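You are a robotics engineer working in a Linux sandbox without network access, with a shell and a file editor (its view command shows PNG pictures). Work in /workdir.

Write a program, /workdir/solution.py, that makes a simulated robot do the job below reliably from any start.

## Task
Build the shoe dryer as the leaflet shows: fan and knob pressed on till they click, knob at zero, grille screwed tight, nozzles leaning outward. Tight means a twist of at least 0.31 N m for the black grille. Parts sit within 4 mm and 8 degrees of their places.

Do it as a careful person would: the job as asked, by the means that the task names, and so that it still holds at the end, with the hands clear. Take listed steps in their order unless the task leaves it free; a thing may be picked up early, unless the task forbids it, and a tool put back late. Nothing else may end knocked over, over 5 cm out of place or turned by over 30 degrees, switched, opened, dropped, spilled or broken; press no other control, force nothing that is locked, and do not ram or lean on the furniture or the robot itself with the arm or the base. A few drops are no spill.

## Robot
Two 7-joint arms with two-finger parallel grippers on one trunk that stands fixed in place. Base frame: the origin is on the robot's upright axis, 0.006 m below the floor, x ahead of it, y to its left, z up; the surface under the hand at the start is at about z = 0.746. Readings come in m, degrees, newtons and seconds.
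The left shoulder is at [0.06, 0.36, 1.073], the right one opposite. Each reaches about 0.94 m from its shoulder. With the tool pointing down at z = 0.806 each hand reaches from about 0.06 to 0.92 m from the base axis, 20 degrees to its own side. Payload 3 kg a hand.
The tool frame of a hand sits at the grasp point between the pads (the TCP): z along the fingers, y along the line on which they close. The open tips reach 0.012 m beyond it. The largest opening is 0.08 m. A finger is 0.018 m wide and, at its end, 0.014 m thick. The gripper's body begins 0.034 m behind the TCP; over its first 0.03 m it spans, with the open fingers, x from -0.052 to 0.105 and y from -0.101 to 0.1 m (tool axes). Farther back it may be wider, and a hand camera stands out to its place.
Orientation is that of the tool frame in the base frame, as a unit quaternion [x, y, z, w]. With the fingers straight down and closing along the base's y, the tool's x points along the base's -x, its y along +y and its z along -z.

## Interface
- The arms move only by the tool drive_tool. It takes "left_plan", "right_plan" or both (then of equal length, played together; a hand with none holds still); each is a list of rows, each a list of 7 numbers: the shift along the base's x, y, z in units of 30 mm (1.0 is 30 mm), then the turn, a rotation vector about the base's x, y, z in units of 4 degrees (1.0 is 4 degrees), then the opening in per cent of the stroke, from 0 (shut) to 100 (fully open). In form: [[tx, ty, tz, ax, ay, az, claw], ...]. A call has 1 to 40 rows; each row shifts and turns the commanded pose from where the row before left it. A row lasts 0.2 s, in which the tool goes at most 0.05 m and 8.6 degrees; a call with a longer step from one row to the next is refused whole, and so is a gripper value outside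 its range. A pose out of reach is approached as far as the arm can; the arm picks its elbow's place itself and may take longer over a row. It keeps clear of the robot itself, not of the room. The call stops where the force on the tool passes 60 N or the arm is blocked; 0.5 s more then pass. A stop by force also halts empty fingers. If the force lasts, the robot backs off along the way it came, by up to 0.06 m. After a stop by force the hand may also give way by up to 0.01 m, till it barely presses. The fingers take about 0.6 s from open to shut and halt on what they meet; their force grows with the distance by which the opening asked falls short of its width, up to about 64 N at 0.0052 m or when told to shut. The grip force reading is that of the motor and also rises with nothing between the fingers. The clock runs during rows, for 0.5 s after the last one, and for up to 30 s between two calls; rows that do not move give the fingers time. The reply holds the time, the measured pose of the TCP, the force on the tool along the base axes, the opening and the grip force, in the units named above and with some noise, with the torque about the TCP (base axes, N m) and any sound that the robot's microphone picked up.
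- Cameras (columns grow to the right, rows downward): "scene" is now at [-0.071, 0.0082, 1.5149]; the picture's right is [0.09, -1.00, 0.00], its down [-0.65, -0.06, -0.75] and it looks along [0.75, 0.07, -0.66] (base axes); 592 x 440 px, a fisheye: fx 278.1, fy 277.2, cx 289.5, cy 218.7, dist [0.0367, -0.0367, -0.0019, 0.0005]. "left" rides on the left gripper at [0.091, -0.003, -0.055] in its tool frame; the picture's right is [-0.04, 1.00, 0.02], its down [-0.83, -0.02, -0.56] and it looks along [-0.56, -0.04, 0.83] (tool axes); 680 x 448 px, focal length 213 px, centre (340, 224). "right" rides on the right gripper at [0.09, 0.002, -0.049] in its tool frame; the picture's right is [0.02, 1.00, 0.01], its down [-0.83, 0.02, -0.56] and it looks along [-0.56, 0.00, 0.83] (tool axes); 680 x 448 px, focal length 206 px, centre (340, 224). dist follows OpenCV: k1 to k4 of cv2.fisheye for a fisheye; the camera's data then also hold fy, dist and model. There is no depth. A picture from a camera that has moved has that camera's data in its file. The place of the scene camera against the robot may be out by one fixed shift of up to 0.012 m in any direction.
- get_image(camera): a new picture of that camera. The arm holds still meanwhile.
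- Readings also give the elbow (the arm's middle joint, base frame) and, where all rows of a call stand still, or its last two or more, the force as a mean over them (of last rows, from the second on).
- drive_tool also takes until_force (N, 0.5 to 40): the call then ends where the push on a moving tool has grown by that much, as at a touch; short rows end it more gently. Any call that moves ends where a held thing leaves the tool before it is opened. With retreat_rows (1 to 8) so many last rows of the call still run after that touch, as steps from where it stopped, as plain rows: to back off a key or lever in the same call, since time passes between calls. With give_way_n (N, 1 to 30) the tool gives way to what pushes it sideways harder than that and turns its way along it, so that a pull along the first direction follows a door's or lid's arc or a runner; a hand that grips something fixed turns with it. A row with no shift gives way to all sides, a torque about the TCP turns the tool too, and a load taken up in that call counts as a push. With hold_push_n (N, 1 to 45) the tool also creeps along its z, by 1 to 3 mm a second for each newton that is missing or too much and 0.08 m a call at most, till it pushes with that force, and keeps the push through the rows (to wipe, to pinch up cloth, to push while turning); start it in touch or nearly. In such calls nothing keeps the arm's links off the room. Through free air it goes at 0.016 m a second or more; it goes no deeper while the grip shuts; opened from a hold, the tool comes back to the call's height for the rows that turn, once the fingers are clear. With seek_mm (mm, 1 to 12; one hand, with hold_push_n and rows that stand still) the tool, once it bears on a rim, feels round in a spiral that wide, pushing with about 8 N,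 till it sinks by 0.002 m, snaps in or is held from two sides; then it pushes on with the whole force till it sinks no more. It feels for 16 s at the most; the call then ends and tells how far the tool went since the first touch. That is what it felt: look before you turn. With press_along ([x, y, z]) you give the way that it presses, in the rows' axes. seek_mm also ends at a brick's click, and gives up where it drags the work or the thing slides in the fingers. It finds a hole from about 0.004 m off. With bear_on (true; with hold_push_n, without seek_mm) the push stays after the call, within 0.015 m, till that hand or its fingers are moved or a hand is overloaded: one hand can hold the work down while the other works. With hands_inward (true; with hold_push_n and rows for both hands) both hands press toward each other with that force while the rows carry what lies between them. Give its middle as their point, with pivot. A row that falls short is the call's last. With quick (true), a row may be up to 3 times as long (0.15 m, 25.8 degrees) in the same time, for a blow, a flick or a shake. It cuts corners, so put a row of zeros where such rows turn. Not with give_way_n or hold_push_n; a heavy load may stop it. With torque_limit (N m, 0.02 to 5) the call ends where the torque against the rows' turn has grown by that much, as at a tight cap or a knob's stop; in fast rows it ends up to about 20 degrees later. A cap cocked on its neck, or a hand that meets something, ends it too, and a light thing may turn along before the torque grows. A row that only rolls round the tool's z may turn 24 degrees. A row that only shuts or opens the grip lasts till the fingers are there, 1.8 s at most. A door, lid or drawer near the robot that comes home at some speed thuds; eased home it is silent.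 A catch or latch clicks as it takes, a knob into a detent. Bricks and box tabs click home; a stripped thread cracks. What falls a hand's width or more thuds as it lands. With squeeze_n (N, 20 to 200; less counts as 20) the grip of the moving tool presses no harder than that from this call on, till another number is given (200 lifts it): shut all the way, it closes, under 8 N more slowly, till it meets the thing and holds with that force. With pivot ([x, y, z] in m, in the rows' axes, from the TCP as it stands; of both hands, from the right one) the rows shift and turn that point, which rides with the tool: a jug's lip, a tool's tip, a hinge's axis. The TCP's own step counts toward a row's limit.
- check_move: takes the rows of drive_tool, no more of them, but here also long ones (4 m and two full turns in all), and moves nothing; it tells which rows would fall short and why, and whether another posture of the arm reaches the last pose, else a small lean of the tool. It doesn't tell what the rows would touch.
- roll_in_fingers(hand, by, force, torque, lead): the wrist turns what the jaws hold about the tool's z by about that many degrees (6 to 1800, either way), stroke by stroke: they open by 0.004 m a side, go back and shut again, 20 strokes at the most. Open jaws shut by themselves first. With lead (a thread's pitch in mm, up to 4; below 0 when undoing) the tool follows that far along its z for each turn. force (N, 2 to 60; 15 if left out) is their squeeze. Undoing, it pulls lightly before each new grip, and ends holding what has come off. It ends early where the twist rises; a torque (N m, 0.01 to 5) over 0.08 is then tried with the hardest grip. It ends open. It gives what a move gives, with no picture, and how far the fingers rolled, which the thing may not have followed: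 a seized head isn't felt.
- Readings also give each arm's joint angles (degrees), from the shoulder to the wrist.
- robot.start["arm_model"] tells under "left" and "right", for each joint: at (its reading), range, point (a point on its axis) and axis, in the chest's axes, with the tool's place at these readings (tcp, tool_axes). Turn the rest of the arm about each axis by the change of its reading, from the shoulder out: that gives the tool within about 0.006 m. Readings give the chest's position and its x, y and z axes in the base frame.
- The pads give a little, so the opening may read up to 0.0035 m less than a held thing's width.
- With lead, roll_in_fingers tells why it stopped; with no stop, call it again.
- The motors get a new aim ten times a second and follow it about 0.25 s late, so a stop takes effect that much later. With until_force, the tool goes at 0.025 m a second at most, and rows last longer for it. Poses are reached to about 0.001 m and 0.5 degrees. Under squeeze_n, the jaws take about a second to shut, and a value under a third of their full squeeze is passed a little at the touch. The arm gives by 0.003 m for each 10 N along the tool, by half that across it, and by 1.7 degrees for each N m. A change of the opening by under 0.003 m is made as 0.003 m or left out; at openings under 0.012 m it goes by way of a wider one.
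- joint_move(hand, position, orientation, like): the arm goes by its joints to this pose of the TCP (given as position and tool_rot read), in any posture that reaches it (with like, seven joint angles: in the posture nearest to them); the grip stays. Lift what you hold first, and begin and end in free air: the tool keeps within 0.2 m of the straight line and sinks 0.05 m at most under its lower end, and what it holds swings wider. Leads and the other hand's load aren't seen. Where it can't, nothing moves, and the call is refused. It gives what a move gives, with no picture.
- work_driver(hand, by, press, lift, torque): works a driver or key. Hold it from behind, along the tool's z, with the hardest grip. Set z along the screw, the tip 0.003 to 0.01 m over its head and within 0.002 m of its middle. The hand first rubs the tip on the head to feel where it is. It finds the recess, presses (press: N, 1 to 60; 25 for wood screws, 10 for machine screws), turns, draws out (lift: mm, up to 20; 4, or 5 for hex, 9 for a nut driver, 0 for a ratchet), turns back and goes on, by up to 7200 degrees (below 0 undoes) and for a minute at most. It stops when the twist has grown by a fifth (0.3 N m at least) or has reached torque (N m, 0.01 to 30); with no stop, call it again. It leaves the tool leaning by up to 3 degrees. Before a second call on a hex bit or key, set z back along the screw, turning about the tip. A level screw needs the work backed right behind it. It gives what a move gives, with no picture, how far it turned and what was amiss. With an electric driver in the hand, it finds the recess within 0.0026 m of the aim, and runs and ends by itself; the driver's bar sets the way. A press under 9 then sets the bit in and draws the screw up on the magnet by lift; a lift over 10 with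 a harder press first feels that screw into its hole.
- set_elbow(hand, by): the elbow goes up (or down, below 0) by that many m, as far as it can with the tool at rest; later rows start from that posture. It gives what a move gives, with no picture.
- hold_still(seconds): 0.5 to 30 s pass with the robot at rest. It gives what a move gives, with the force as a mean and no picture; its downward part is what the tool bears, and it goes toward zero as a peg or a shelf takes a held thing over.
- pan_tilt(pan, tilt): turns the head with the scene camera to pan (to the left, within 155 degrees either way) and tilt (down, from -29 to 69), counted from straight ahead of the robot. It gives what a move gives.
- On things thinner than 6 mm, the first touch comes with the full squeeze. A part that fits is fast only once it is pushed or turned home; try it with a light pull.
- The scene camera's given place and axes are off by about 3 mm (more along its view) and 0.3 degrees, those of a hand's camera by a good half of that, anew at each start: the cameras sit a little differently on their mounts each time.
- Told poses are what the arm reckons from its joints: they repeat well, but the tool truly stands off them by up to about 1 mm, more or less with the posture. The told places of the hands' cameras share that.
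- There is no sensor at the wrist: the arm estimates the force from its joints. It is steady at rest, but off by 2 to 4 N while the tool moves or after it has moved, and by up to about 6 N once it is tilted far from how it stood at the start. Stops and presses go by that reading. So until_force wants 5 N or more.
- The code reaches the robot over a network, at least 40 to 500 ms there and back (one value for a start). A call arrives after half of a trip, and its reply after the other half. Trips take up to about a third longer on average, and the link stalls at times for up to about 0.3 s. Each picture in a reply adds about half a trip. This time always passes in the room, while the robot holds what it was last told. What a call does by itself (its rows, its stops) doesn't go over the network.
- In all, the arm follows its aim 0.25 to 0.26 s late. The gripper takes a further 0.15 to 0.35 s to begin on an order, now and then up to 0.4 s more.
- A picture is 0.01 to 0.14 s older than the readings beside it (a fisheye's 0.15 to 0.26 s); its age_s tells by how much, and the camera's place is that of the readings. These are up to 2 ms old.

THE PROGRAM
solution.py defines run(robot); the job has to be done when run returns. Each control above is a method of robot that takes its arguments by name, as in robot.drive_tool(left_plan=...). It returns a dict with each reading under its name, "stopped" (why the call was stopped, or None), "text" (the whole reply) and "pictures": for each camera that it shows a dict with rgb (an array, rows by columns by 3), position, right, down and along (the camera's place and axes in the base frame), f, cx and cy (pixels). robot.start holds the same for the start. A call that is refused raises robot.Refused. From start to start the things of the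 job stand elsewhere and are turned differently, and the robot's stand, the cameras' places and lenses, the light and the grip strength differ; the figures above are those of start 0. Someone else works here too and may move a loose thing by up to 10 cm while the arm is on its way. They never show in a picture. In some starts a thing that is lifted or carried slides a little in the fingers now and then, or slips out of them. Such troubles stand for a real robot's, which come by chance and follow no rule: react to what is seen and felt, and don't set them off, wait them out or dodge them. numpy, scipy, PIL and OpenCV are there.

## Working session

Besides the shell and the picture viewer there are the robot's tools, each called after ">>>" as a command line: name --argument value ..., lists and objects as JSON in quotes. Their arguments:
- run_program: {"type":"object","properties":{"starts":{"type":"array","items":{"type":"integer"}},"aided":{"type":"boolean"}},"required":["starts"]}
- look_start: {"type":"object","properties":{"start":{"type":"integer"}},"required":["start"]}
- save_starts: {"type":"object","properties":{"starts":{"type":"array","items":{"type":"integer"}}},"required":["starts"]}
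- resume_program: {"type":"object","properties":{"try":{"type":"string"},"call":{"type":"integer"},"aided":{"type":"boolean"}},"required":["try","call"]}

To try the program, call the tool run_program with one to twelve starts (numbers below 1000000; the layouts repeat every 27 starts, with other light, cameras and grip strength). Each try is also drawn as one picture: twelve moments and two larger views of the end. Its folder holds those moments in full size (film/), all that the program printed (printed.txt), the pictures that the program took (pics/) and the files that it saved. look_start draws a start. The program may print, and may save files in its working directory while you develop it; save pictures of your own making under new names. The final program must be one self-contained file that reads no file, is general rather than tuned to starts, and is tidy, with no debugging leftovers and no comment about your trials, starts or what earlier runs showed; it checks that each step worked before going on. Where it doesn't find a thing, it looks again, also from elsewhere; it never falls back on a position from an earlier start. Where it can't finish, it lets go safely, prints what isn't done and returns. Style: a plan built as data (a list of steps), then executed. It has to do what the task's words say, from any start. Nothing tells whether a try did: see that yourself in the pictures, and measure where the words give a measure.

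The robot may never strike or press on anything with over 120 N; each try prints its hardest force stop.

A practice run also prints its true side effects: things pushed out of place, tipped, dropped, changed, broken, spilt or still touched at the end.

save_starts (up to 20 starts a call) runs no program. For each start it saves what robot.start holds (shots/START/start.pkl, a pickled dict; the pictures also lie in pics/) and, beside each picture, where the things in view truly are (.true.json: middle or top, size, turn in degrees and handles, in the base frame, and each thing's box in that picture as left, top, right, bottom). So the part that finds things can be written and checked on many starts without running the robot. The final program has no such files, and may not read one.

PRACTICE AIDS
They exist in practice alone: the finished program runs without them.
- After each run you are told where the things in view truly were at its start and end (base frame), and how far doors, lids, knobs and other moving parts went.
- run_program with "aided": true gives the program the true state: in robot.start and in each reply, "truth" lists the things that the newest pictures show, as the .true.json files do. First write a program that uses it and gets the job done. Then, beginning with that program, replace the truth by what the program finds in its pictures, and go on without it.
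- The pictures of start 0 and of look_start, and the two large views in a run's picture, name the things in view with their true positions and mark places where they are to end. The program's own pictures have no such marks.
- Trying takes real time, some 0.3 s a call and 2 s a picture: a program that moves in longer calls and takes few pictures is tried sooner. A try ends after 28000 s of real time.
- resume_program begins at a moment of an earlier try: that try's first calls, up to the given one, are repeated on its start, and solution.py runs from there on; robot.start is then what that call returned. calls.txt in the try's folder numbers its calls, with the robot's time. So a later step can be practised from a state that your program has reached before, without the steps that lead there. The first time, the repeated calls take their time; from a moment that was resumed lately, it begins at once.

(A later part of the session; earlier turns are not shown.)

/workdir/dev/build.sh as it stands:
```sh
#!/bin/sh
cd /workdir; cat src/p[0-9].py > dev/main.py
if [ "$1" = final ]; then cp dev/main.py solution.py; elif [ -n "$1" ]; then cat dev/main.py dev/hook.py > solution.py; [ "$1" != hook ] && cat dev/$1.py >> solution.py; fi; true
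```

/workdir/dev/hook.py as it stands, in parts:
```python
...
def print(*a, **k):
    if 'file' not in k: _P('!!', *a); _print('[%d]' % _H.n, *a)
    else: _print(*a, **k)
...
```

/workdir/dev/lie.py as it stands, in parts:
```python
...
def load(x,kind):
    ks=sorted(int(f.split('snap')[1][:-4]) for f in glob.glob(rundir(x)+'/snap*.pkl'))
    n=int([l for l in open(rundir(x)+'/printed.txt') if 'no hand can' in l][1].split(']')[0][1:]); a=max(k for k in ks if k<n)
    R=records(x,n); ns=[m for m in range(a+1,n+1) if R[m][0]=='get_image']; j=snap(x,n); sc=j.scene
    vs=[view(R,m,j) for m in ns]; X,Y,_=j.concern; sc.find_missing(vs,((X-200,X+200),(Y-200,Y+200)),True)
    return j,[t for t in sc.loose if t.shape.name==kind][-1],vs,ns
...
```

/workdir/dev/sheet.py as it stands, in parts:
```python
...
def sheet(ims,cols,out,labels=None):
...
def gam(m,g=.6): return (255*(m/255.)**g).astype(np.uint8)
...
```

```bash
cd /workdir; for s in 233 241 243 234; do echo == $s; cat runs/081_start$s/printed.txt | head -30; ls runs/081_start$s; ls runs/081_start$s/pics | wc -l; wc -l runs/081_start$s/calls.txt; done; head -5 runs/081_start241/calls.txt | cut -c1-300; cat dev/hook.py
```

```text
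== 233
first cartridge: the cartridge is not where it was
second high nozzle: the nozzle is not where it was
The shoe dryer is built.
calls.txt
film
film.png
pics
printed.txt
solution.py
346
755 runs/081_start233/calls.txt
== 241
second high nozzle: the left hand has met something
first low nozzle: the nozzle is not where it was
The shoe dryer is built.
calls.txt
film
film.png
pics
printed.txt
solution.py
392
926 runs/081_start241/calls.txt
== 243
first high nozzle: the part has left the fingers
second low nozzle: the part has left the fingers
withdrawing: the part has left the fingers
first short duct: no hand can bring the part to its seat
first short duct: no hand can bring the part to its seat
first short duct: no hand can bring the part to its seat
first short duct: no hand can bring the part to its seat
first short duct: no hand can bring the part to its seat
first short duct: no hand can bring the part to its seat
first short duct: no hand can bring the part to its seat
first short duct: no hand can bring the part to its seat
first short duct: no hand can bring the part to its seat
first short duct: no hand can bring the part to its seat
first short duct: no hand can bring the part to its seat
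first short duct: no hand can bring the part to its seat
Not done: first short duct, second low nozzle
calls.txt
film
film.png
pics
printed.txt
solution.py
362
799 runs/081_start243/calls.txt
== 234
grille: the grille is not where it was
second low nozzle: the part has left the fingers
second low nozzle: the fingers met something on the way down
second low nozzle: the fingers did not close on the part
second low nozzle: the fingers met something on the way down
second low nozzle: the fingers met something on the way down
second low nozzle: the fingers met something on the way down
second low nozzle: the fingers met something on the way down
second low nozzle: the part has left the fingers
The shoe dryer is built.
calls.txt
film
film.png
pics
printed.txt
solution.py
428
963 runs/081_start234/calls.txt
1 1.1 s drive_tool
2 2.1 s drive_tool
3 3.6 s drive_tool
4 5.0 s drive_tool
5 7.3 s drive_tool


# ---- dev hook
import pickle as _pk, time as _tm, sys as _sys, traceback as _tb, os as _os
np.set_printoptions(suppress=True, linewidth=200, precision=1)
class _H:
    n = 0; log = None; rec = None; truth = []; job = None; t = 0; resume = None; last = None
def _P(*a):
    if _H.log is None: _H.log = open('log.txt', 'w')
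    print(*a, file=_H.log, flush=True)
def _tn(n): return {'long duct': 'long white', 'short duct': 'short black', 'nozzle': 'teal nozzle'}.get(n, n)
def _err(t):
    c = [x for x in _H.truth or [] if _tn(t.shape.name) in x['name']]
    if not c: return ''
    x = min(c, key=lambda x: norm(np.array(x['centre']) * 1000 - t.middle))
    yaw = np.degrees(np.arctan2(t.pose[1, 0], t.pose[0, 0])); per = {'fan': 30, 'filter': 1e-3, 'cartridge': 1e-3, 'grille': 180, 'long duct': 180, 'short duct': 180}.get(t.shape.name, 360)
    return 'err %s yaw %.0f tilt %.1f/%d' % (t.middle - np.array(x['centre']) * 1000, (yaw - x['yaw'] + per / 2) % per - per / 2, angle(t.pose[:3, 2], np.array([0, 0, 1])), x['tilt'])
class _Rec:
    def __init__(s, robot):
        s.r = robot; s.start = robot.start; s.Refused = robot.Refused; s.f = open('rec.pkl', 'wb'); _pk.dump((_H.n, 'start', {}, dict(robot.start)), s.f)
    def __getattr__(s, name):
        def f(**k):
            st = [fr.name for fr in _tb.extract_stack()[:-2] if not fr.name.startswith(('_', '<')) and fr.name not in ('play', 'run', 'carry_out', 'main')]
            try: o = getattr(s.r, name)(**k)
            except s.Refused as e:
                _H.n += 1; _P(_H.n, 'REFUSED', name, e); _pk.dump((_H.n, name, k, str(e)), s.f); raise
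            _H.n += 1; _pk.dump((_H.n, name, k, dict(o)), s.f); s.f.flush()
            if name == 'get_image': _H.truth = o.get('truth'); _P(' ', _H.n, 'img', k['camera'], '/'.join(st[-3:])); return o
            if name == 'hold_still': return o
            h = k.get('hand') or ('left' if 'left_plan' in k else 'right'); rows = np.array(k.get(h + '_plan', [[0] * 7]))
            if h + '_position' not in o: _P(' ', _H.n, name, o['text']); return o
            _H.t = o['time_s']; T = tool_pose(o, h)
            extra = [l for l in o['text'].split('\n') if l and not l.startswith(('time_s', 'left_', 'right_', 'chest', 'head')) and 'joints allow' not in l]
            _P(' ', _H.n, 't%.0f' % _H.t, h[0].upper(), '/'.join(st[-3:]), name[:5] * (name != 'drive_tool'), len(rows), rows[:, :3].sum(0) * 30, *[f'{a}={b}' for a, b in k.items() if 'plan' not in a and a != 'press_along'],
               '->', T[:3, 3], 'F', np.array(o[h + '_contact_force']), 'Tz', o[h + '_torque'][2], 'w%.1f' % (o[h + '_gripper_width'] * 1000), 'E%.0f' % norm(links(h, posture(h, T)[0])[0][:3, 3] - np.array(o[h + '_elbow']) * 1000), *[e[:130] for e in extra])
            return o
        return f
def _wrap(cls, name, before=None, after=None):
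    if not hasattr(cls, name): return
    old = getattr(cls, name)
    def _f(self, *a, **k):
        c = before(self, *a, **k) if before else None
        r = old(self, *a, **k)
        if after: after(self, r, c, *a, **k)
        return r
    setattr(cls, name, _f)
_lk = likeness
def likeness(thing, *a, **k):
    r = _lk(thing, *a, **k); _H.prev, _H.last = _H.last, r
    return r
def _snap(self, step, setbacks):
    _H.job = self; robot = self.rig.robot; self.rig.robot = None; g = self.grips; self.grips = {}
    _pk.dump(_plain((self, RANDOM.bit_generator.state)), open(f'snap{_H.n}.pkl', 'wb')); self.rig.robot = robot; self.grips = g
    _P('== STEP', step.name, setbacks, 'call', _H.n, 't', _H.t, 'cpu %.0f' % _tm.process_time())
def _plain(o, memo=None):
    import io
    class P(_pk.Pickler):
        def persistent_id(s, x):
            if isinstance(x, type) and globals().get(x.__name__) is x and x.__module__ == Job.__module__: return ('cls', x.__name__)
            if isinstance(x, Kind): return ('kind', [k for k in KINDS if KINDS[k] is x][0])
    b = io.BytesIO(); P(b).dump(o); return b.getvalue()
def _restore(path):
    import io
    class U(_pk.Unpickler):
        def persistent_load(s, p): return globals()[p[1]] if p[0] == 'cls' else KINDS[p[1]]
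    job, state = U(io.BytesIO(_pk.load(open(path, 'rb')))).load(); RANDOM.bit_generator.state = state
    return job
_wrap(Job, 'prepare', _snap)
def _route(self, r, c, step, *a, **k):
    if r: _P('  ROUTE', r[0].shape.name, r[0].middle, *['%s %s g%d lean%.0f' % (m.action, m.hand, m.grip, angle((m.place @ self.grips[r[0].shape.name].poses[m.grip])[:3, 2], DOWN[:3, 2])) for m in r[1]])
_wrap(Job, 'route', None, _route)
_wrap(Job, 'follow_held', lambda s, *a, **k: s.held.pose.copy(), lambda s, r, c, *a, **k: _P('      held', s.held.shape.name, _H.prev and round(float(_H.prev), 2), _H.last and round(float(_H.last), 2), way(c, s.held.pose), _err(s.carried)))
_wrap(Scene, 'follow', lambda s, t, *a, **k: t.pose.copy(), lambda s, r, c, t, *a, **k: _P('      follow', t.shape.name, _H.last and round(float(_H.last), 2), way(c, t.pose), _err(t), '' if r else 'LOST'))
_wrap(Scene, 'search', None, lambda s, r, c, shape, *a, **k: _P('      search', shape.name, r and (r.middle, _err(r))))
_wrap(Scene, 'survey', None, lambda s, r, c: _P('  SURVEY scale %.4f table %.1f' % (s.base.shape.scale, s.table), *[way(np.eye(4), m) for m in s.rig.mounts.values()], s.missing()))
_wrap(Job, 'gauge', None, lambda s, r, c, step, hand, part: _P('      gauge %.1f' % (part.foot - s.scene.seat(step)[2, 3])))
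_wrap(Rig, 'lower', None, lambda s, r, c, *a, **k: _P('      short %.1f' % r))
_print = print
def print(*a, **k):
    if 'file' not in k: _P('!!', *a); _print('[%d]' % _H.n, *a)
    else: _print(*a, **k)
_run = run
def run(robot):
    if _H.resume:
        _H.n = int(_H.resume.split('snap')[1][:-4]); job = _restore(_H.resume); init = Job.__init__
        def again(self, r):
            init(self, r); fresh = self.__dict__.copy(); self.__dict__.update(job.__dict__)
            for part in ('rig', 'scene'):
                for key, v in fresh[part].__dict__.items(): getattr(self, part).__dict__.setdefault(key, v)
            self.rig.robot = r
        Job.__init__ = again
    _run(_Rec(robot))
    print('time', _H.t, 'cpu %.0f' % _tm.process_time())
_gs = ground_stays
def ground_stays(*a):
    _H.gs = _gs(*a); return _H.gs
_wrap(Job, 'lifts_alone', None, lambda s, r, c, hand, *a: _P('      LOAD %.1f stays %.2f' % (s.rig.idle[hand][2] - _H.w[2], _H.gs), s.held.shape.name, 'free' if r else 'STUCK', 'foot %.1f' % (s.picked.foot - s.scene.table), [(x['name'][:3], round(1000 * (x['foot_top_z'][1] - x['foot_top_z'][0]))) for x in _H.truth or [] if 'board' in x['name']]))
_wrap(Rig, 'weigh', None, lambda s, r, *a: setattr(_H, 'w', r))
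```

```bash
cd /workdir; grep -n "def ground_stays" -A32 src/p2.py; sed -n 1,60p src/p1.py; cat dev/v.py
```

```text
248:def ground_stays(part, before, after):
249-    """From 0 to 1, how clearly the wood grain around the part's foot is in the same place in both views."""
250-    ground = part.pose[:3, 3] * (1, 1, 0) + lattice(range(-60, 61), range(-60, 61), part.foot)
251-    old, new = (moved(view.inward, ground) for view in (before, after))
252-    bare = cv2.erode(np.uint8(~before.covered([part])), np.ones((13, 13))) > 0
253-    telling = (before.shows(old) & before.shows(new) & before.sample(bare, old) & before.sample(bare, new)
254-               & (norm(before.pixel(old) - before.pixel(new), axis=1) > 2))
255-    if telling.sum() < 500:
256-        return 0
257-    return max(0, np.corrcoef(before.sample(before.grain, old[telling]), after.sample(after.grain, new[telling]))[0, 1])
258-
259-
260-def twins(thing, turns):
261-    return [thing] + [Thing(thing.shape, thing.pose @ thing.shape.about_middle(turn(*vector))) for vector in turns]
262-
263-
264-def as_marked(thing, views, others, bias):
265-    """The thing, turned so that its marks are where the pictures show them."""
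266-    turns = thing.shape.kind.told_apart
267-    thing = max(twins(thing, turns), key=lambda twin: marking(twin, views, others) + bias(twin)) if turns else thing
268-    return fit(thing, views, others, (0.3, 0.3, 0.3, 0, 0, 6), thing.pose) if thing.shape.name == "knob" else thing
269-
270-
271-def calibrate(base, views, others):
272-    """The base with its true size and pose. Corrects the mounts of the cameras so that all views agree on it."""
273-    spread = np.array([3, 3, 3, 0.05, 0.05, 1, 0.03] + [2, 2, 3, 0.25, 0.25, 0.25] * 2)
274-    mounts = views[0].mounts
275-    for blurs in ((2.5, 2.5, 2, 2, 1.5, 1.5), (1.5, 1.2, 1, 1, 0.8, 0.8), (0.7, 0.6, 0.5, 0.5)):
276-        lines, motions = outlines(base, views, others, 5), []
277-        for line in lines:
278-            motion = np.zeros((len(line.points), 19))
279-            motion[:, :7] = np.hstack([line.motion(base.pose), line.swelling(base.pose[:3, 3])])
280-            first = 7 + 6 * HANDS.index(line.view.hand)
"""Builds the shoe dryer of the leaflet.

Every thing is found by fitting its shape to the pictures of the hand cameras. For each step of PLAN a grip is
chosen that suits both where the part lies and where it goes, if need be by way of the table or the other hand.
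Lengths are in mm, angles in degrees, and poses are 4 x 4 matrices in the robot's base frame.
"""
from copy import copy
from dataclasses import dataclass
from functools import cached_property, reduce
from itertools import product

import cv2
import numpy as np
from numpy.linalg import inv, norm
from scipy.spatial import ConvexHull, cKDTree
from scipy.spatial.transform import Rotation


# ------------------------------------------------------------------------------------------------------ the plan

@dataclass(frozen=True)
class Step:
    name: str
    kind: str
    seat: tuple           # the middle of the part's underside on the dryer's base, whose dial is at -y
    depth: float          # how far the part slides in before it sits
    turns: tuple          # the turns on the base that are all as the leaflet shows
    finish: str = "rest"  # rest, click, click_at_zero or screw
    onto: str = None      # the step whose part carries this one, where that is not the base


ANY_TURN = tuple(range(0, 360, 15))
PLAN = [
    Step("fan", "fan", (0, 0, 30.4), 10.7, ANY_TURN, "click"),
    Step("filter", "filter", (0, 0, 60), 9.3, ANY_TURN),
    Step("grille", "grille", (0, 0, 61), 8.3, ANY_TURN, "screw"),
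    Step("knob", "knob", (0, -83, 60.5), 8.7, (0,), "click_at_zero"),
    Step("first cartridge", "cartridge", (-86, 0, 26), 34, ANY_TURN),
    Step("second cartridge", "cartridge", (86, 0, 26), 34, ANY_TURN),
    Step("first long duct", "long duct", (-86, 76, 60), 22, (0, 180)),
    Step("second long duct", "long duct", (86, 76, 60), 22, (0, 180)),
    Step("first high nozzle", "nozzle", (86, 76, 180), 20, (0,), onto="second long duct"),
    Step("second high nozzle", "nozzle", (-86, 76, 180), 20, (180,), onto="first long duct"),
    Step("first short duct", "short duct", (-86, -76, 60), 22, (0, 180)),
    Step("second short duct", "short duct", (86, -76, 60), 22, (0, 180)),
    Step("first low nozzle", "nozzle", (86, -76, 120), 20, (0,), onto="second short duct"),
    Step("second low nozzle", "nozzle", (-86, -76, 120), 20, (180,), onto="first short duct"),
]


class Setback(Exception):
    """Something did not go as planned: the step has to look again and start over."""


# ------------------------------------------------------------------------------------------------------ geometry

RANDOM = np.random.default_rng(0)


def frame(change):
"""v.py RUN CALL... : contact sheet of pictures; -z crop zoom"""
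import sys,glob,cv2,numpy as np
from sheet import *
a=sys.argv[1:]; z='-z' in a; a=[x for x in a if x!='-z']; ims=[]; lab=[]
for x in a:
    if '_' in x: R=records(x); continue
    name,k,o,_=R[int(x)]; m=gam(np.asarray(o['pictures'][k['camera']]['rgb']),.75)
    ims.append(up(m[130:370,200:480],2) if z else m); lab.append(x)
sheet(ims,min(len(ims),3 if z else 2),'a',lab)
```

```bash
cd /workdir; ls runs | sed 's/_start.*//' | sort -u | tr '\n' ' '; du -sh runs/0[0-4]* 2>/dev/null | awk '{print $1}' | head -0; dev/build.sh hook; cat dev/sheet.py; cat dev/rp.py
```

```text
002 004 005 006 007 008 009 010 011 012 020 021 022 023 024 025 026 027 028 029 030 031 032 033 034 035 036 037 038 039 040 041 042 043 044 045 046 047 048 049 050 051 052 053 058 059 060 061 062 063 064 065 066 067 068 069 070 071 072 073 075 076 080 081 import sys,pickle,numpy as np,cv2
def sheet(ims,cols,out,labels=None):
    h=max(i.shape[0] for i in ims); w=max(i.shape[1] for i in ims)
    rows=(len(ims)+cols-1)//cols
    W=np.zeros((rows*h,cols*w,3),np.uint8)
    for k,m in enumerate(ims):
        if m.ndim==2: m=np.dstack([m]*3)
        y,x=k//cols*h,k%cols*w
        W[y:y+m.shape[0],x:x+m.shape[1]]=m
        if labels: cv2.putText(W,str(labels[k]),(x+3,y+14),0,.5,(255,255,0),1)
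    cv2.imwrite('/workdir/view/'+out+'.png',W[...,::-1])
def up(m,s): return cv2.resize(m,None,fx=s,fy=s,interpolation=cv2.INTER_CUBIC)
def gam(m,g=.6): return (255*(m/255.)**g).astype(np.uint8)
def L(f): return pickle.load(open(f,'rb'))
def rundir(x):
    import glob
    return sorted(glob.glob('/workdir/runs/'+x.replace('_','_start')))[-1]
def records(x,upto=1e9):
    f=open(rundir(x)+'/rec.pkl','rb'); out={}; state={}
    while 1:
        try: n,name,k,o=pickle.load(f)
        except Exception: break
        if n>upto: break
        if isinstance(o,dict): state={**state,**o}
        out[n]=(name,k,o,state)
    return out
"""replay helpers: job=replay('014_10',snap,upto) runs the current code on recorded replies"""
import os; os.environ['OMP_NUM_THREADS']='1'; os.environ['OPENBLAS_NUM_THREADS']='1'
import sys,glob,time,pickle
from sheet import *
exec(compile(open('/workdir/dev/main.py').read(),'/workdir/dev/main.py','exec'))
exec(open('/workdir/dev/hook.py').read().split("_lk = likeness")[0])
_s=open('/workdir/dev/hook.py').read(); exec(_s[_s.index('def _restore'):_s.index("_wrap(Job, 'prepare'")])
np.set_printoptions(precision=2)
def snap(x,n):
    d=rundir(x); k=max(k for k in (int(f.split('snap')[1][:-4]) for f in glob.glob(d+'/snap*.pkl')) if k<=n)
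    j=_restore(f"{d}/snap{k}.pkl"); j.__dict__.setdefault("setbacks",dict.fromkeys(PLAN,0)); return j
def view(R,n,job):
    name,k,o,st=R[n]; v=View(k['camera'],o['pictures'][k['camera']],st,job.rig.mounts); v.truth=o.get('truth'); return v
def true_thing(v,shape,near):
    c=[x for x in v.truth if _tn(shape.name) in x['name']]; x=min(c,key=lambda x:norm(np.array(x['centre'])*1000-near))
    return Thing(shape,shift(*np.array(x['centre'])*1000)@turn(z=x['yaw'])@shift(*-shape.middle))
def draw(v,things,z=1,crop=None,size=300,others=None,pad=12):
    lo=np.zeros(2,int); m=gam(v.rgb,.7)
    if crop is not None:
        uv=v.pixel(moved(v.inward@crop.pose,crop.shape.corners)); lo=np.clip(uv.min(0)-pad,0,[650,420]).astype(int); hi=np.clip(uv.max(0)+pad,lo+20,[680,448]).astype(int)
        m=m[lo[1]:hi[1],lo[0]:hi[0]]; z=size/max(hi-lo)
    m=cv2.resize(m,None,fx=z,fy=z,interpolation=cv2.INTER_CUBIC)
    for t in things:
        o=Outline(t,v,[x for x in (others or things) if x is not t],0)
        for q in (v.pixel(o.points)-lo+.5)*z-.5: cv2.circle(m,tuple(np.round(q).astype(int).tolist()),0 if z<2.5 else 1,(255,0,0) if t.shape.name!='knob' else (0,0,255),-1)
    return m
```

>>> run_program --starts '[233,241,243,234]'

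```text
start 233: the program ran to its end; ended at 1255 s after 737 calls; force stops 0; side effects: none; picture: runs/082_start233/film.png
truly, at the start (base frame, m): shoe dryer base middle [0.7, 0.027, 0.778], turned -98.0 degrees; short black duct middle [0.853, -0.378, 0.753], turned -107.0 degrees; teal nozzle middle [0.842, 0.375, 0.796], turned 80.0 degrees; short black duct middle [0.813, -0.194, 0.784], turned -94.0 degrees; teal nozzle middle [0.771, 0.388, 0.796], turned 80.0 degrees; long white duct middle [0.788, -0.267, 0.812], turned 28.0 degrees; teal nozzle middle [0.822, 0.263, 0.796], turned -100.0 degrees; long white duct middle [0.724, -0.354, 0.812], turned 100.0 degrees; teal nozzle middle [0.751, 0.276, 0.796], turned -100.0 degrees; yellow charcoal cartridge middle [0.732, -0.296, 0.77], turned 36.0 degrees; yellow charcoal cartridge middle [0.562, -0.303, 0.77], turned -98.0 degrees; blue filter middle [0.696, 0.439, 0.755], turned 35.0 degrees; white fan wheel middle [0.604, -0.205, 0.76], turned -98.0 degrees; black grille middle [0.607, 0.243, 0.764], turned 42.0 degrees; orange timer knob middle [0.692, 0.361, 0.756], turned 33.0 degrees; nozzle board middle [0.719, 0.34, 0.75], turned -100.0 degrees
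truly, at the end (base frame, m): shoe dryer base middle [0.7, 0.027, 0.778], turned -98.0 degrees; short black duct middle [0.619, -0.042, 0.833], turned 83.0 degrees; teal nozzle middle [0.642, 0.129, 0.9], turned 82.0 degrees; short black duct middle [0.641, 0.116, 0.833], turned -98.0 degrees; teal nozzle middle [0.618, -0.055, 0.9], turned -97.0 degrees; long white duct middle [0.781, 0.097, 0.861], turned 83.0 degrees; teal nozzle middle [0.783, 0.109, 0.956], turned 82.0 degrees; long white duct middle [0.759, -0.062, 0.861], turned -98.0 degrees; teal nozzle middle [0.757, -0.074, 0.956], turned -98.0 degrees; yellow charcoal cartridge middle [0.689, -0.052, 0.787], turned -40.0 degrees; yellow charcoal cartridge middle [0.711, 0.107, 0.787], turned -42.0 degrees; blue filter middle [0.701, 0.028, 0.803], turned 5.0 degrees; black grille middle [0.7, 0.027, 0.812], turned 10.0 degrees; orange timer knob middle [0.623, 0.038, 0.804], turned -98.0 degrees
[463] second high nozzle: the nozzle is not where it was
[737] The shoe dryer is built.
[737] time 1255.3 cpu 151

start 241: the program ran to its end; ended at 1883 s after 914 calls; force stops 0; side effects: none; picture: runs/082_start241/film.png
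truly, at the start (base frame, m): shoe dryer base middle [0.646, 0.284, 0.77], turned -81.0 degrees; short black duct middle [0.779, 0.012, 0.777], turned -50.0 degrees; teal nozzle middle [0.711, 0.676, 0.789], turned 111.0 degrees; short black duct middle [0.794, 0.106, 0.777], turned 137.0 degrees; teal nozzle middle [0.643, 0.651, 0.789], turned 111.0 degrees; long white duct middle [0.851, -0.049, 0.805], turned -173.0 degrees; teal nozzle middle [0.752, 0.568, 0.789], turned -69.0 degrees; long white duct middle [0.857, -0.186, 0.749], turned -87.0 degrees; teal nozzle middle [0.684, 0.543, 0.789], turned -69.0 degrees; yellow charcoal cartridge middle [0.856, 0.06, 0.755], turned 69.0 degrees; yellow charcoal cartridge middle [0.612, -0.091, 0.762], turned -80.0 degrees; blue filter middle [0.473, 0.607, 0.747], turned -110.0 degrees; white fan wheel middle [0.622, 0.017, 0.752], turned -80.0 degrees; black grille middle [0.42, 0.489, 0.747], turned -80.0 degrees; orange timer knob middle [0.579, 0.623, 0.748], turned 63.0 degrees; duct board middle [0.704, -0.008, 0.741], turned -80.0 degrees
truly, at the end (base frame, m): shoe dryer base middle [0.646, 0.284, 0.77], turned -81.0 degrees; short black duct middle [0.562, 0.353, 0.826], turned 100.0 degrees; teal nozzle middle [0.703, 0.389, 0.951], turned 96.0 degrees; short black duct middle [0.587, 0.192, 0.826], turned -81.0 degrees; teal nozzle middle [0.732, 0.202, 0.951], turned -81.0 degrees; long white duct middle [0.704, 0.376, 0.855], turned 98.0 degrees; teal nozzle middle [0.559, 0.366, 0.894], turned 100.0 degrees; long white duct middle [0.73, 0.214, 0.855], turned -81.0 degrees; teal nozzle middle [0.59, 0.179, 0.894], turned -81.0 degrees; yellow charcoal cartridge middle [0.658, 0.203, 0.78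], turned -128.0 degrees; yellow charcoal cartridge middle [0.633, 0.365, 0.78], turned -118.0 degrees; blue filter middle [0.646, 0.284, 0.795], turned -137.0 degrees; black grille middle [0.646, 0.284, 0.804], turned 95.0 degrees; orange timer knob middle [0.568, 0.272, 0.796], turned -81.0 degrees
[217] knob: the knob is not where it was
[914] The shoe dryer is built.
[914] time 1883.0 cpu 164

start 243: the program ran to its end; ended at 837 s after 572 calls; force stops 0; side effects: none; picture: runs/082_start243/film.png
truly, at the start (base frame, m): shoe dryer base middle [0.604, 0.126, 0.786], turned -1.0 degrees; short black duct middle [0.718, -0.31, 0.793], turned -126.0 degrees; teal nozzle middle [0.831, 0.438, 0.804], turned 87.0 degrees; short black duct middle [0.732, -0.187, 0.793], turned -42.0 degrees; teal nozzle middle [0.753, 0.442, 0.804], turned 87.0 degrees; long white duct middle [0.794, -0.221, 0.822], turned -140.0 degrees; teal nozzle middle [0.825, 0.323, 0.804], turned -93.0 degrees; long white duct middle [0.724, -0.099, 0.822], turned 145.0 degrees; teal nozzle middle [0.748, 0.327, 0.804], turned -93.0 degrees; yellow charcoal cartridge middle [0.754, -0.117, 0.778], turned -77.0 degrees; yellow charcoal cartridge middle [0.546, -0.256, 0.778], turned -95.0 degrees; blue filter middle [0.564, 0.471, 0.761], turned 45.0 degrees; white fan wheel middle [0.585, -0.151, 0.767], turned -95.0 degrees; black grille middle [0.513, 0.366, 0.767], turned 63.0 degrees; orange timer knob middle [0.685, 0.492, 0.762], turned 46.0 degrees; nozzle board middle [0.704, 0.387, 0.755], turned -93.0 degrees
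truly, at the end (base frame, m): shoe dryer base middle [0.604, 0.126, 0.786], turned -1.0 degrees; short black duct middle [0.687, 0.05, 0.843], turned -1.0 degrees; teal nozzle middle [0.509, 0.202, 0.972], turned 179.0 degrees; short black duct middle [0.519, 0.053, 0.843], turned -1.0 degrees; teal nozzle middle [0.703, 0.199, 0.972], turned -1.0 degrees; long white duct middle [0.522, 0.202, 0.873], turned 179.0 degrees; teal nozzle middle [0.506, 0.054, 0.913], turned 179.0 degrees; long white duct middle [0.689, 0.199, 0.873], turned -1.0 degrees; teal nozzle middle [0.701, 0.05, 0.913], turned -1.0 degrees; yellow charcoal cartridge middle [0.688, 0.125, 0.796], turned -112.0 degrees; yellow charcoal cartridge middle [0.52, 0.128, 0.796], turned -89.0 degrees; blue filter middle [0.604, 0.127, 0.812], turned 12.0 degrees; black grille middle [0.604, 0.126, 0.821], turned -63.0 degrees; orange timer knob middle [0.603, 0.045, 0.813], turned 1.0 degrees
[572] The shoe dryer is built.
[572] time 836.8 cpu 103

start 234: the program ran to its end; ended at 987 s after 567 calls; force stops 0; side effects: none; picture: runs/082_start234/film.png
truly, at the start (base frame, m): shoe dryer base middle [0.617, 0.133, 0.781], turned 4.0 degrees; short black duct middle [0.881, -0.049, 0.755], turned 122.0 degrees; teal nozzle middle [0.847, 0.477, 0.798], turned -21.0 degrees; short black duct middle [0.69, -0.184, 0.787], turned -177.0 degrees; teal nozzle middle [0.772, 0.454, 0.798], turned 83.0 degrees; long white duct middle [0.75, -0.098, 0.816], turned -52.0 degrees; teal nozzle middle [0.827, 0.335, 0.798], turned -97.0 degrees; long white duct middle [0.808, -0.2, 0.816], turned -44.0 degrees; teal nozzle middle [0.758, 0.344, 0.798], turned -97.0 degrees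; yellow charcoal cartridge middle [0.626, -0.24, 0.773], turned -93.0 degrees; yellow charcoal cartridge middle [0.565, -0.237, 0.773], turned -93.0 degrees; blue filter middle [0.583, 0.522, 0.754], turned -125.0 degrees; white fan wheel middle [0.599, -0.134, 0.762], turned -93.0 degrees; black grille middle [0.507, 0.383, 0.758], turned -14.0 degrees; orange timer knob middle [0.681, 0.429, 0.757], turned -77.0 degrees; duct board middle [0.673, -0.176, 0.751], turned -93.0 degrees
truly, at the end (base frame, m): shoe dryer base middle [0.615, 0.133, 0.781], turned 4.0 degrees; short black duct middle [0.702, 0.066, 0.837], turned 4.0 degrees; teal nozzle middle [0.516, 0.199, 0.962], turned -177.0 degrees; short black duct middle [0.539, 0.055, 0.837], turned -176.0 degrees; teal nozzle middle [0.706, 0.211, 0.962], turned 4.0 degrees; long white duct middle [0.693, 0.211, 0.865], turned 4.0 degrees; teal nozzle middle [0.526, 0.054, 0.905], turned -176.0 degrees; long white duct middle [0.529, 0.2, 0.865], turned 4.0 degrees; teal nozzle middle [0.715, 0.067, 0.905], turned 4.0 degrees; yellow charcoal cartridge middle [0.698, 0.138, 0.79], turned -150.0 degrees; yellow charcoal cartridge middle [0.534, 0.127, 0.79], turned -86.0 degrees; blue filter middle [0.616, 0.133, 0.806], turned -159.0 degrees; black grille middle [0.615, 0.133, 0.815], turned 13.0 degrees; orange timer knob middle [0.621, 0.054, 0.807], turned 3.0 degrees
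[567] The shoe dryer is built.
[567] time 987.2 cpu 106
```

```bash
cd /workdir; rm -rf runs/00[2-9]_* runs/01* runs/02* runs/03* runs/04*; df -h . | tail -1; ls runs/081_start241/pics | head -8; cat runs/081_start241/pics/010_*.json; echo; cat > dev/pl.py <<'E'
"""pl.py RUN_S [FROM TO]: list the pictures of a run without hook, with call number and camera place"""
import sys,glob,json,numpy as np
d='/workdir/runs/'+sys.argv[1].replace('_','_start')
calls=[l.split() for l in open(d+'/calls.txt')]
imgs=[c for c in calls if 'get_image' in c[3]]
fs=sorted(glob.glob(d+'/pics/*.json'))
fs=[f for f in fs if not f.split('/')[-1].startswith('000') and 'true' not in f]
a,b=(int(sys.argv[2]),int(sys.argv[3])) if len(sys.argv)>2 else (0,1e9)
for f,c in zip(fs,imgs):
    j=json.load(open(f))
    if a<=int(c[0])<=b: print(f.split('/')[-1][:-5],'call',c[0],'t',c[1],np.round(np.array(j['position'])*1000),np.round(j['along'],2))
E
python3 dev/pl.py 081_241 400 930
```

```text
/dev/vda        252G   35G   47G  43% /
000_left.json
000_left.png
000_right.json
000_right.png
000_scene.json
000_scene.png
010_left.json
010_left.png
{"position": [0.3791, 0.2243, 1.1632], "right": [-0.0039, 0.998, -0.0618], "down": [0.739, 0.0446, 0.6722], "along": [0.6737, -0.043, -0.7378], "f": 217.0, "cx": 340.0, "cy": 224.0, "age_s": 0.117}
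447_right call 402 t 720.0 [461. 191. 850.] [-0.64  0.32 -0.7 ]
450_right call 405 t 723.2 [462. 192. 814.] [-0.64  0.32 -0.7 ]
453_right call 408 t 727.1 [462. 192. 814.] [-0.64  0.32 -0.7 ]
456_right call 411 t 730.9 [461. 191. 830.] [-0.64  0.32 -0.7 ]
461_right call 415 t 737.0 [621. 111. 892.] [ 0.23  0.75 -0.62]
463_right call 417 t 739.1 [622. 114. 876.] [ 0.21  0.69 -0.69]
491_right call 445 t 769.2 [622. 115. 873.] [ 0.21  0.69 -0.69]
496_right call 449 t 776.8 [ 770. -206.  842.] [ 0.73  0.25 -0.64]
500_right call 453 t 781.6 [ 769. -207.  810.] [ 0.73  0.25 -0.63]
510_right call 463 t 796.1 [ 766. -318. 1010.] [ 0.24  0.7  -0.68]
512_right call 465 t 800.4 [ 678. -161. 1030.] [ 0.73 -0.06 -0.68]
515_right call 468 t 804.3 [ 763.  -56. 1004.] [ 0.38 -0.64 -0.67]
518_right call 471 t 813.4 [ 763. -206.  831.] [ 0.73  0.25 -0.63]
523_right call 475 t 818.4 [ 762. -206.  800.] [ 0.73  0.25 -0.63]
533_right call 485 t 833.4 [ 830. -322.  976.] [-0.11  0.73 -0.67]
536_right call 488 t 837.9 [ 683. -231. 1013.] [ 0.67  0.3  -0.68]
538_right call 490 t 841.5 [744. -66. 992.] [ 0.46 -0.58 -0.67]
551_left call 502 t 864.2 [333. 141. 960.] [ 0.35 -0.26 -0.9 ]
554_left call 505 t 868.2 [334. 141. 908.] [ 0.35 -0.26 -0.9 ]
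557_left call 508 t 872.1 [334. 142. 908.] [ 0.35 -0.26 -0.9 ]
560_left call 511 t 875.9 [334. 141. 925.] [ 0.35 -0.26 -0.9 ]
564_left call 515 t 882.0 [ 694.  462. 1007.] [ 0.03 -0.44 -0.9 ]
566_left call 517 t 884.0 [695. 462. 991.] [ 0.03 -0.43 -0.9 ]
570_left call 521 t 890.1 [ 694.  462. 1018.] [ 0.03 -0.43 -0.9 ]
582_right call 532 t 937.0 [ 822. -174.  865.] [ 0.1  -0.34 -0.93]
585_right call 535 t 940.6 [ 823. -174.  823.] [ 0.09 -0.34 -0.93]
589_right call 539 t 946.0 [ 823. -174.  821.] [ 0.09 -0.35 -0.93]
592_right call 542 t 949.9 [ 823. -174.  838.] [ 0.09 -0.35 -0.93]
598_right call 548 t 958.3 [ 430.  -60. 1065.] [ 0.35  0.62 -0.7 ]
604_left call 554 t 968.0 [ 398.  117. 1190.] [ 0.31  0.01 -0.95]
607_left call 556 t 970.2 [ 402.  105. 1170.] [ 0.31  0.   -0.95]
619_left call 568 t 989.1 [ 406.  173. 1148.] [ 0.31  0.   -0.95]
624_left call 573 t 995.7 [ 638.  204. 1000.] [ 0.5   0.04 -0.86]
626_left call 575 t 997.7 [638. 205. 984.] [ 0.5   0.04 -0.86]
630_left call 579 t 1004.1 [ 638.  205. 1010.] [ 0.5   0.04 -0.86]
634_left call 583 t 1011.1 [665. 578. 926.] [-0.14  0.49 -0.86]
637_left call 586 t 1014.9 [666. 578. 879.] [-0.14  0.49 -0.86]
640_left call 589 t 1019.3 [666. 578. 879.] [-0.14  0.49 -0.86]
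644_left call 592 t 1023.1 [666. 578. 895.] [-0.14  0.49 -0.86]
657_left call 604 t 1093.9 [666. 579. 892.] [-0.14  0.49 -0.86]
660_left call 607 t 1097.8 [667. 580. 909.] [-0.14  0.49 -0.86]
661_left call 608 t 1098.4 [667. 580. 909.] [-0.14  0.49 -0.86]
674_left call 620 t 1169.6 [667. 578. 891.] [-0.14  0.49 -0.86]
677_left call 623 t 1173.5 [667. 578. 908.] [-0.14  0.49 -0.86]
678_left call 624 t 1174.1 [667. 578. 908.] [-0.14  0.49 -0.86]
683_left call 629 t 1183.5 [ 723.  272. 1091.] [ 0.04 -0.44 -0.9 ]
685_left call 631 t 1185.5 [ 724.  272. 1074.] [ 0.04 -0.44 -0.9 ]
687_left call 633 t 1188.5 [ 724.  272. 1048.] [ 0.04 -0.44 -0.9 ]
690_left call 636 t 1192.2 [ 723.  272. 1096.] [ 0.04 -0.44 -0.9 ]
694_left call 640 t 1199.1 [679. 774. 926.] [ 0.14 -0.49 -0.86]
698_left call 643 t 1203.5 [676. 781. 865.] [ 0.15 -0.49 -0.86]
701_left call 646 t 1207.8 [676. 781. 866.] [ 0.15 -0.49 -0.86]
704_left call 649 t 1211.9 [676. 781. 882.] [ 0.14 -0.49 -0.86]
717_left call 661 t 1272.8 [676. 781. 878.] [ 0.15 -0.49 -0.86]
720_left call 664 t 1276.7 [677. 781. 895.] [ 0.14 -0.49 -0.86]
721_left call 665 t 1277.3 [677. 781. 895.] [ 0.14 -0.49 -0.86]
725_left call 669 t 1282.7 [ 689.  489. 1068.] [ 0.05 -0.52 -0.86]
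738_left call 682 t 1304.3 [ 423.  394. 1030.] [-0.19 -0.65 -0.73]
743_left call 687 t 1311.5 [ 257.  315. 1129.] [ 0.58 -0.36 -0.74]
748_left call 692 t 1318.8 [ 290.  129. 1012.] [ 0.5   0.46 -0.74]
758_left call 701 t 1340.8 [ 709.  524. 1021.] [-0.04 -0.67 -0.74]
760_left call 703 t 1344.3 [ 565.  416. 1014.] [ 0.64 -0.21 -0.74]
764_left call 707 t 1351.3 [ 624.  243. 1014.] [ 0.37  0.57 -0.74]
768_left call 711 t 1362.6 [702. 591. 928.] [ 0.09 -0.5  -0.86]
771_left call 714 t 1366.6 [703. 591. 879.] [ 0.08 -0.5  -0.86]
774_left call 717 t 1371.3 [703. 591. 879.] [ 0.08 -0.5  -0.86]
777_left call 720 t 1375.2 [704. 592. 896.] [ 0.08 -0.5  -0.86]
790_left call 732 t 1446.2 [704. 591. 892.] [ 0.08 -0.5  -0.86]
793_left call 735 t 1450.1 [704. 592. 908.] [ 0.08 -0.5  -0.86]
794_left call 736 t 1450.7 [704. 592. 908.] [ 0.08 -0.5  -0.86]
799_left call 741 t 1460.0 [ 711.  313. 1085.] [-0.05  0.48 -0.87]
801_left call 743 t 1462.2 [ 713.  305. 1038.] [-0.09  0.72 -0.68]
804_left call 746 t 1466.0 [ 717.  295. 1003.] [-0.13  0.88 -0.45]
806_left call 748 t 1468.1 [ 716.  296. 1014.] [-0.13  0.88 -0.45]
810_left call 752 t 1472.7 [721. 294. 992.] [-0.18  0.94 -0.28]
813_left call 755 t 1476.6 [720. 294. 968.] [-0.18  0.94 -0.29]
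817_left call 759 t 1481.2 [ 719.  294. 1013.] [-0.18  0.94 -0.29]
823_left call 764 t 1493.0 [847.  65. 912.] [-0.36 -0.25 -0.9 ]
826_left call 767 t 1497.0 [848.  65. 859.] [-0.36 -0.25 -0.9 ]
829_left call 770 t 1501.1 [848.  65. 859.] [-0.36 -0.25 -0.9 ]
832_left call 773 t 1505.0 [848.  65. 876.] [-0.35 -0.25 -0.9 ]
838_left call 779 t 1516.7 [475. 343. 952.] [ 0.43  0.03 -0.9 ]
841_left call 782 t 1519.7 [476. 343. 935.] [ 0.43  0.03 -0.9 ]
845_left call 786 t 1526.1 [475. 343. 961.] [ 0.43  0.03 -0.9 ]
850_left call 791 t 1557.7 [807. 114. 955.] [ 0.19  0.27 -0.94]
853_left call 794 t 1562.5 [807. 114. 886.] [ 0.2   0.27 -0.94]
857_left call 797 t 1567.2 [807. 114. 886.] [ 0.2   0.27 -0.94]
860_left call 800 t 1571.1 [807. 114. 904.] [ 0.2   0.27 -0.94]
866_left call 806 t 1580.6 [602. 188. 979.] [ 0.32  0.09 -0.94]
868_left call 808 t 1582.5 [602. 189. 962.] [ 0.32  0.09 -0.94]
872_left call 812 t 1589.1 [ 602.  189. 1004.] [ 0.32  0.09 -0.94]
876_left call 816 t 1596.9 [629. 576. 928.] [ 0.1  -0.5  -0.86]
887_left call 827 t 1615.0 [629. 646. 994.] [ 0.06 -0.68 -0.73]
889_left call 829 t 1618.5 [ 490.  521. 1029.] [ 0.67 -0.12 -0.74]
892_left call 832 t 1623.1 [ 588.  365. 1090.] [ 0.29  0.61 -0.74]
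896_left call 836 t 1631.2 [493. 583. 927.] [ 0.28 -0.42 -0.86]
899_left call 839 t 1635.5 [493. 583. 865.] [ 0.28 -0.42 -0.86]
902_left call 842 t 1639.8 [493. 583. 865.] [ 0.28 -0.42 -0.86]
905_left call 845 t 1643.7 [493. 583. 882.] [ 0.28 -0.42 -0.86]
918_left call 857 t 1704.7 [492. 583. 878.] [ 0.29 -0.42 -0.86]
921_left call 860 t 1708.6 [492. 583. 895.] [ 0.28 -0.42 -0.86]
922_left call 861 t 1709.2 [492. 583. 895.] [ 0.28 -0.42 -0.86]
926_left call 865 t 1714.8 [ 580.  260. 1012.] [ 0.05 -0.51 -0.86]
928_left call 867 t 1716.7 [580. 261. 985.] [ 0.07 -0.59 -0.8 ]
930_left call 869 t 1719.8 [580. 261. 961.] [ 0.07 -0.59 -0.8 ]
933_left call 872 t 1723.9 [ 581.  262. 1022.] [ 0.06 -0.59 -0.8 ]
945_right call 883 t 1744.2 [373. 244. 897.] [ 0.18  0.05 -0.98]
948_right call 886 t 1748.7 [372. 243. 832.] [ 0.19  0.06 -0.98]
953_right call 891 t 1754.9 [370. 244. 831.] [ 0.2   0.05 -0.98]
956_right call 894 t 1758.8 [371. 245. 848.] [ 0.2   0.05 -0.98]
960_right call 898 t 1765.8 [571. 280. 927.] [-0.22  0.97 -0.08]
962_right call 900 t 1767.7 [571. 280. 910.] [-0.22  0.97 -0.08]
964_right call 902 t 1770.9 [572. 281. 886.] [-0.22  0.97 -0.08]
967_right call 905 t 1775.0 [572. 281. 946.] [-0.22  0.97 -0.08]
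978_left call 916 t 1797.0 [ 624.  427. 1069.] [ 0.08 -0.67 -0.74]
980_left call 918 t 1800.6 [ 499.  298. 1027.] [ 0.67 -0.1  -0.73]
982_left call 920 t 1804.2 [ 577.  146. 1056.] [ 0.27  0.62 -0.74]
```

```bash
cd /workdir/dev; cat > pv.py <<'E'
"""pv.py RUN_S PIC...: contact sheet from pics/"""
import sys,glob,cv2
from sheet import *
ims=[];lab=[]
for x in sys.argv[1:]:
    if '_' in x: d='/workdir/runs/'+x.replace('_','_start'); continue
    f=sorted(glob.glob(f'{d}/pics/{int(x):03d}_*.png'))[0]
    ims.append(gam(cv2.imread(f)[...,::-1].copy(),.75)); lab.append(x)
sheet(ims,2,'a',lab)
E
python3 pv.py 081_241 694 701 704 717 720 725
```

```text
(no output)
```

View /workdir/view/a.png

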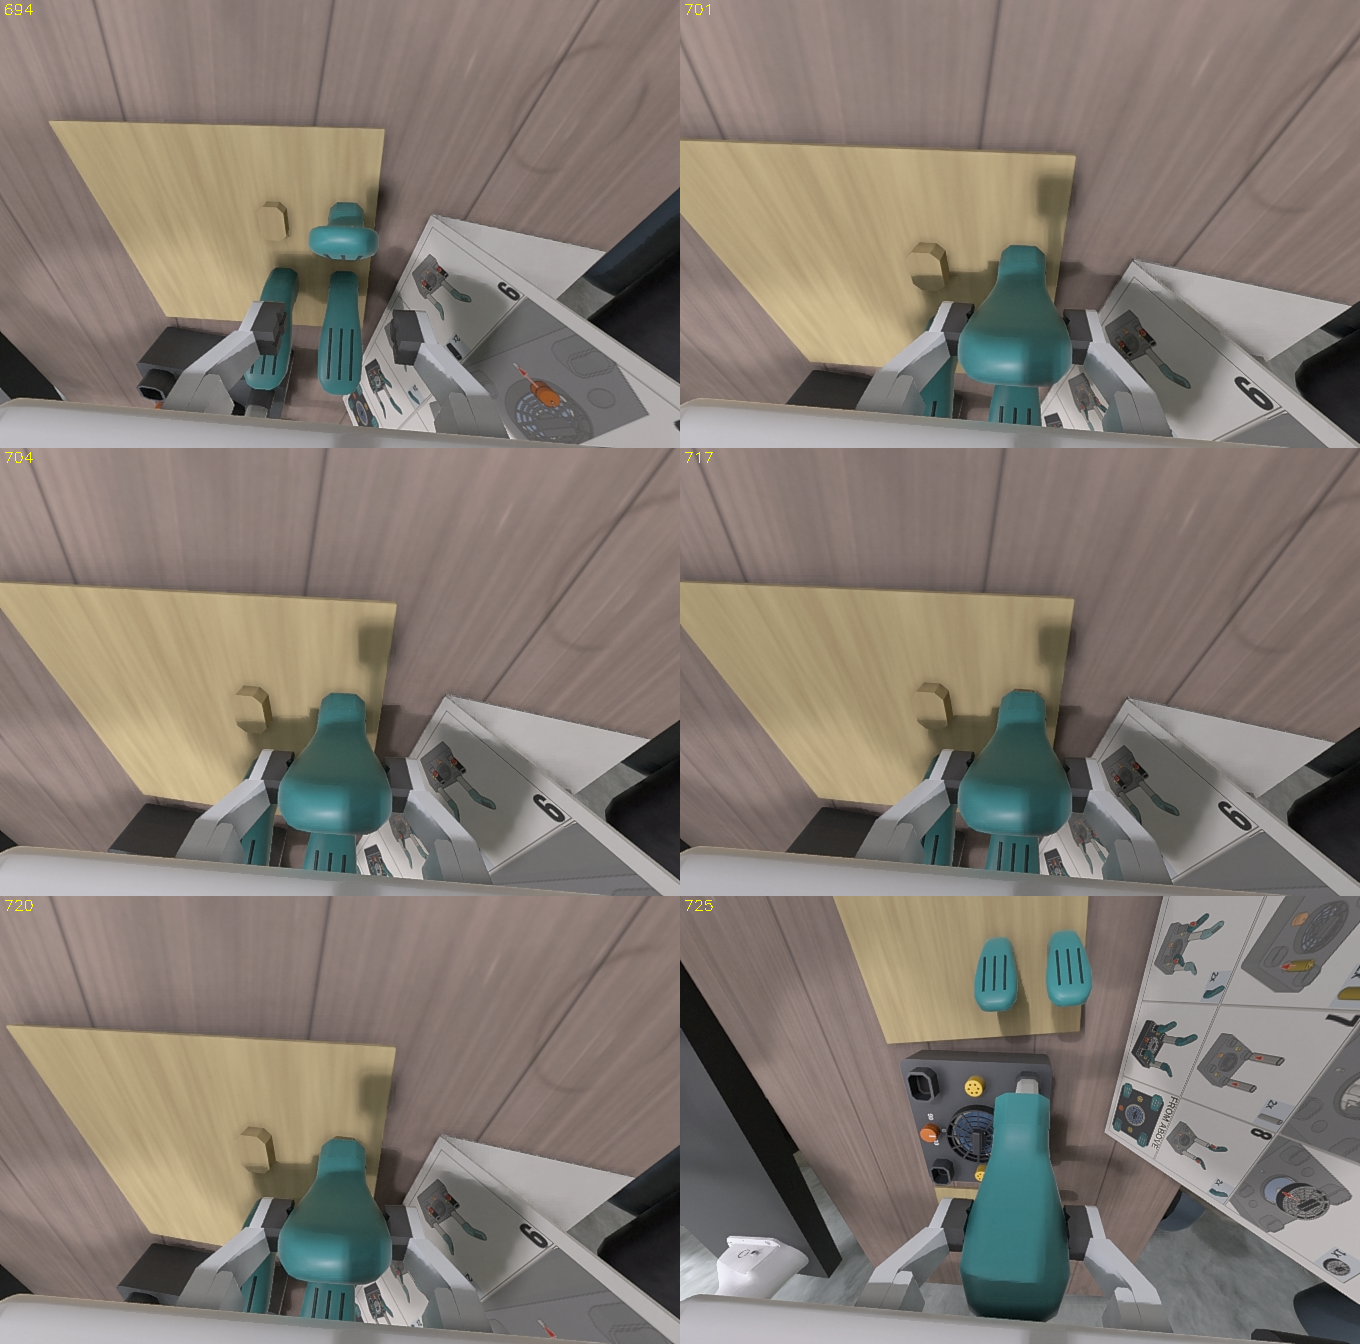

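```bash
cd /workdir/dev; python3 pv.py 081_241 774 790 793 902 918 921
```

```text
(no output)
```

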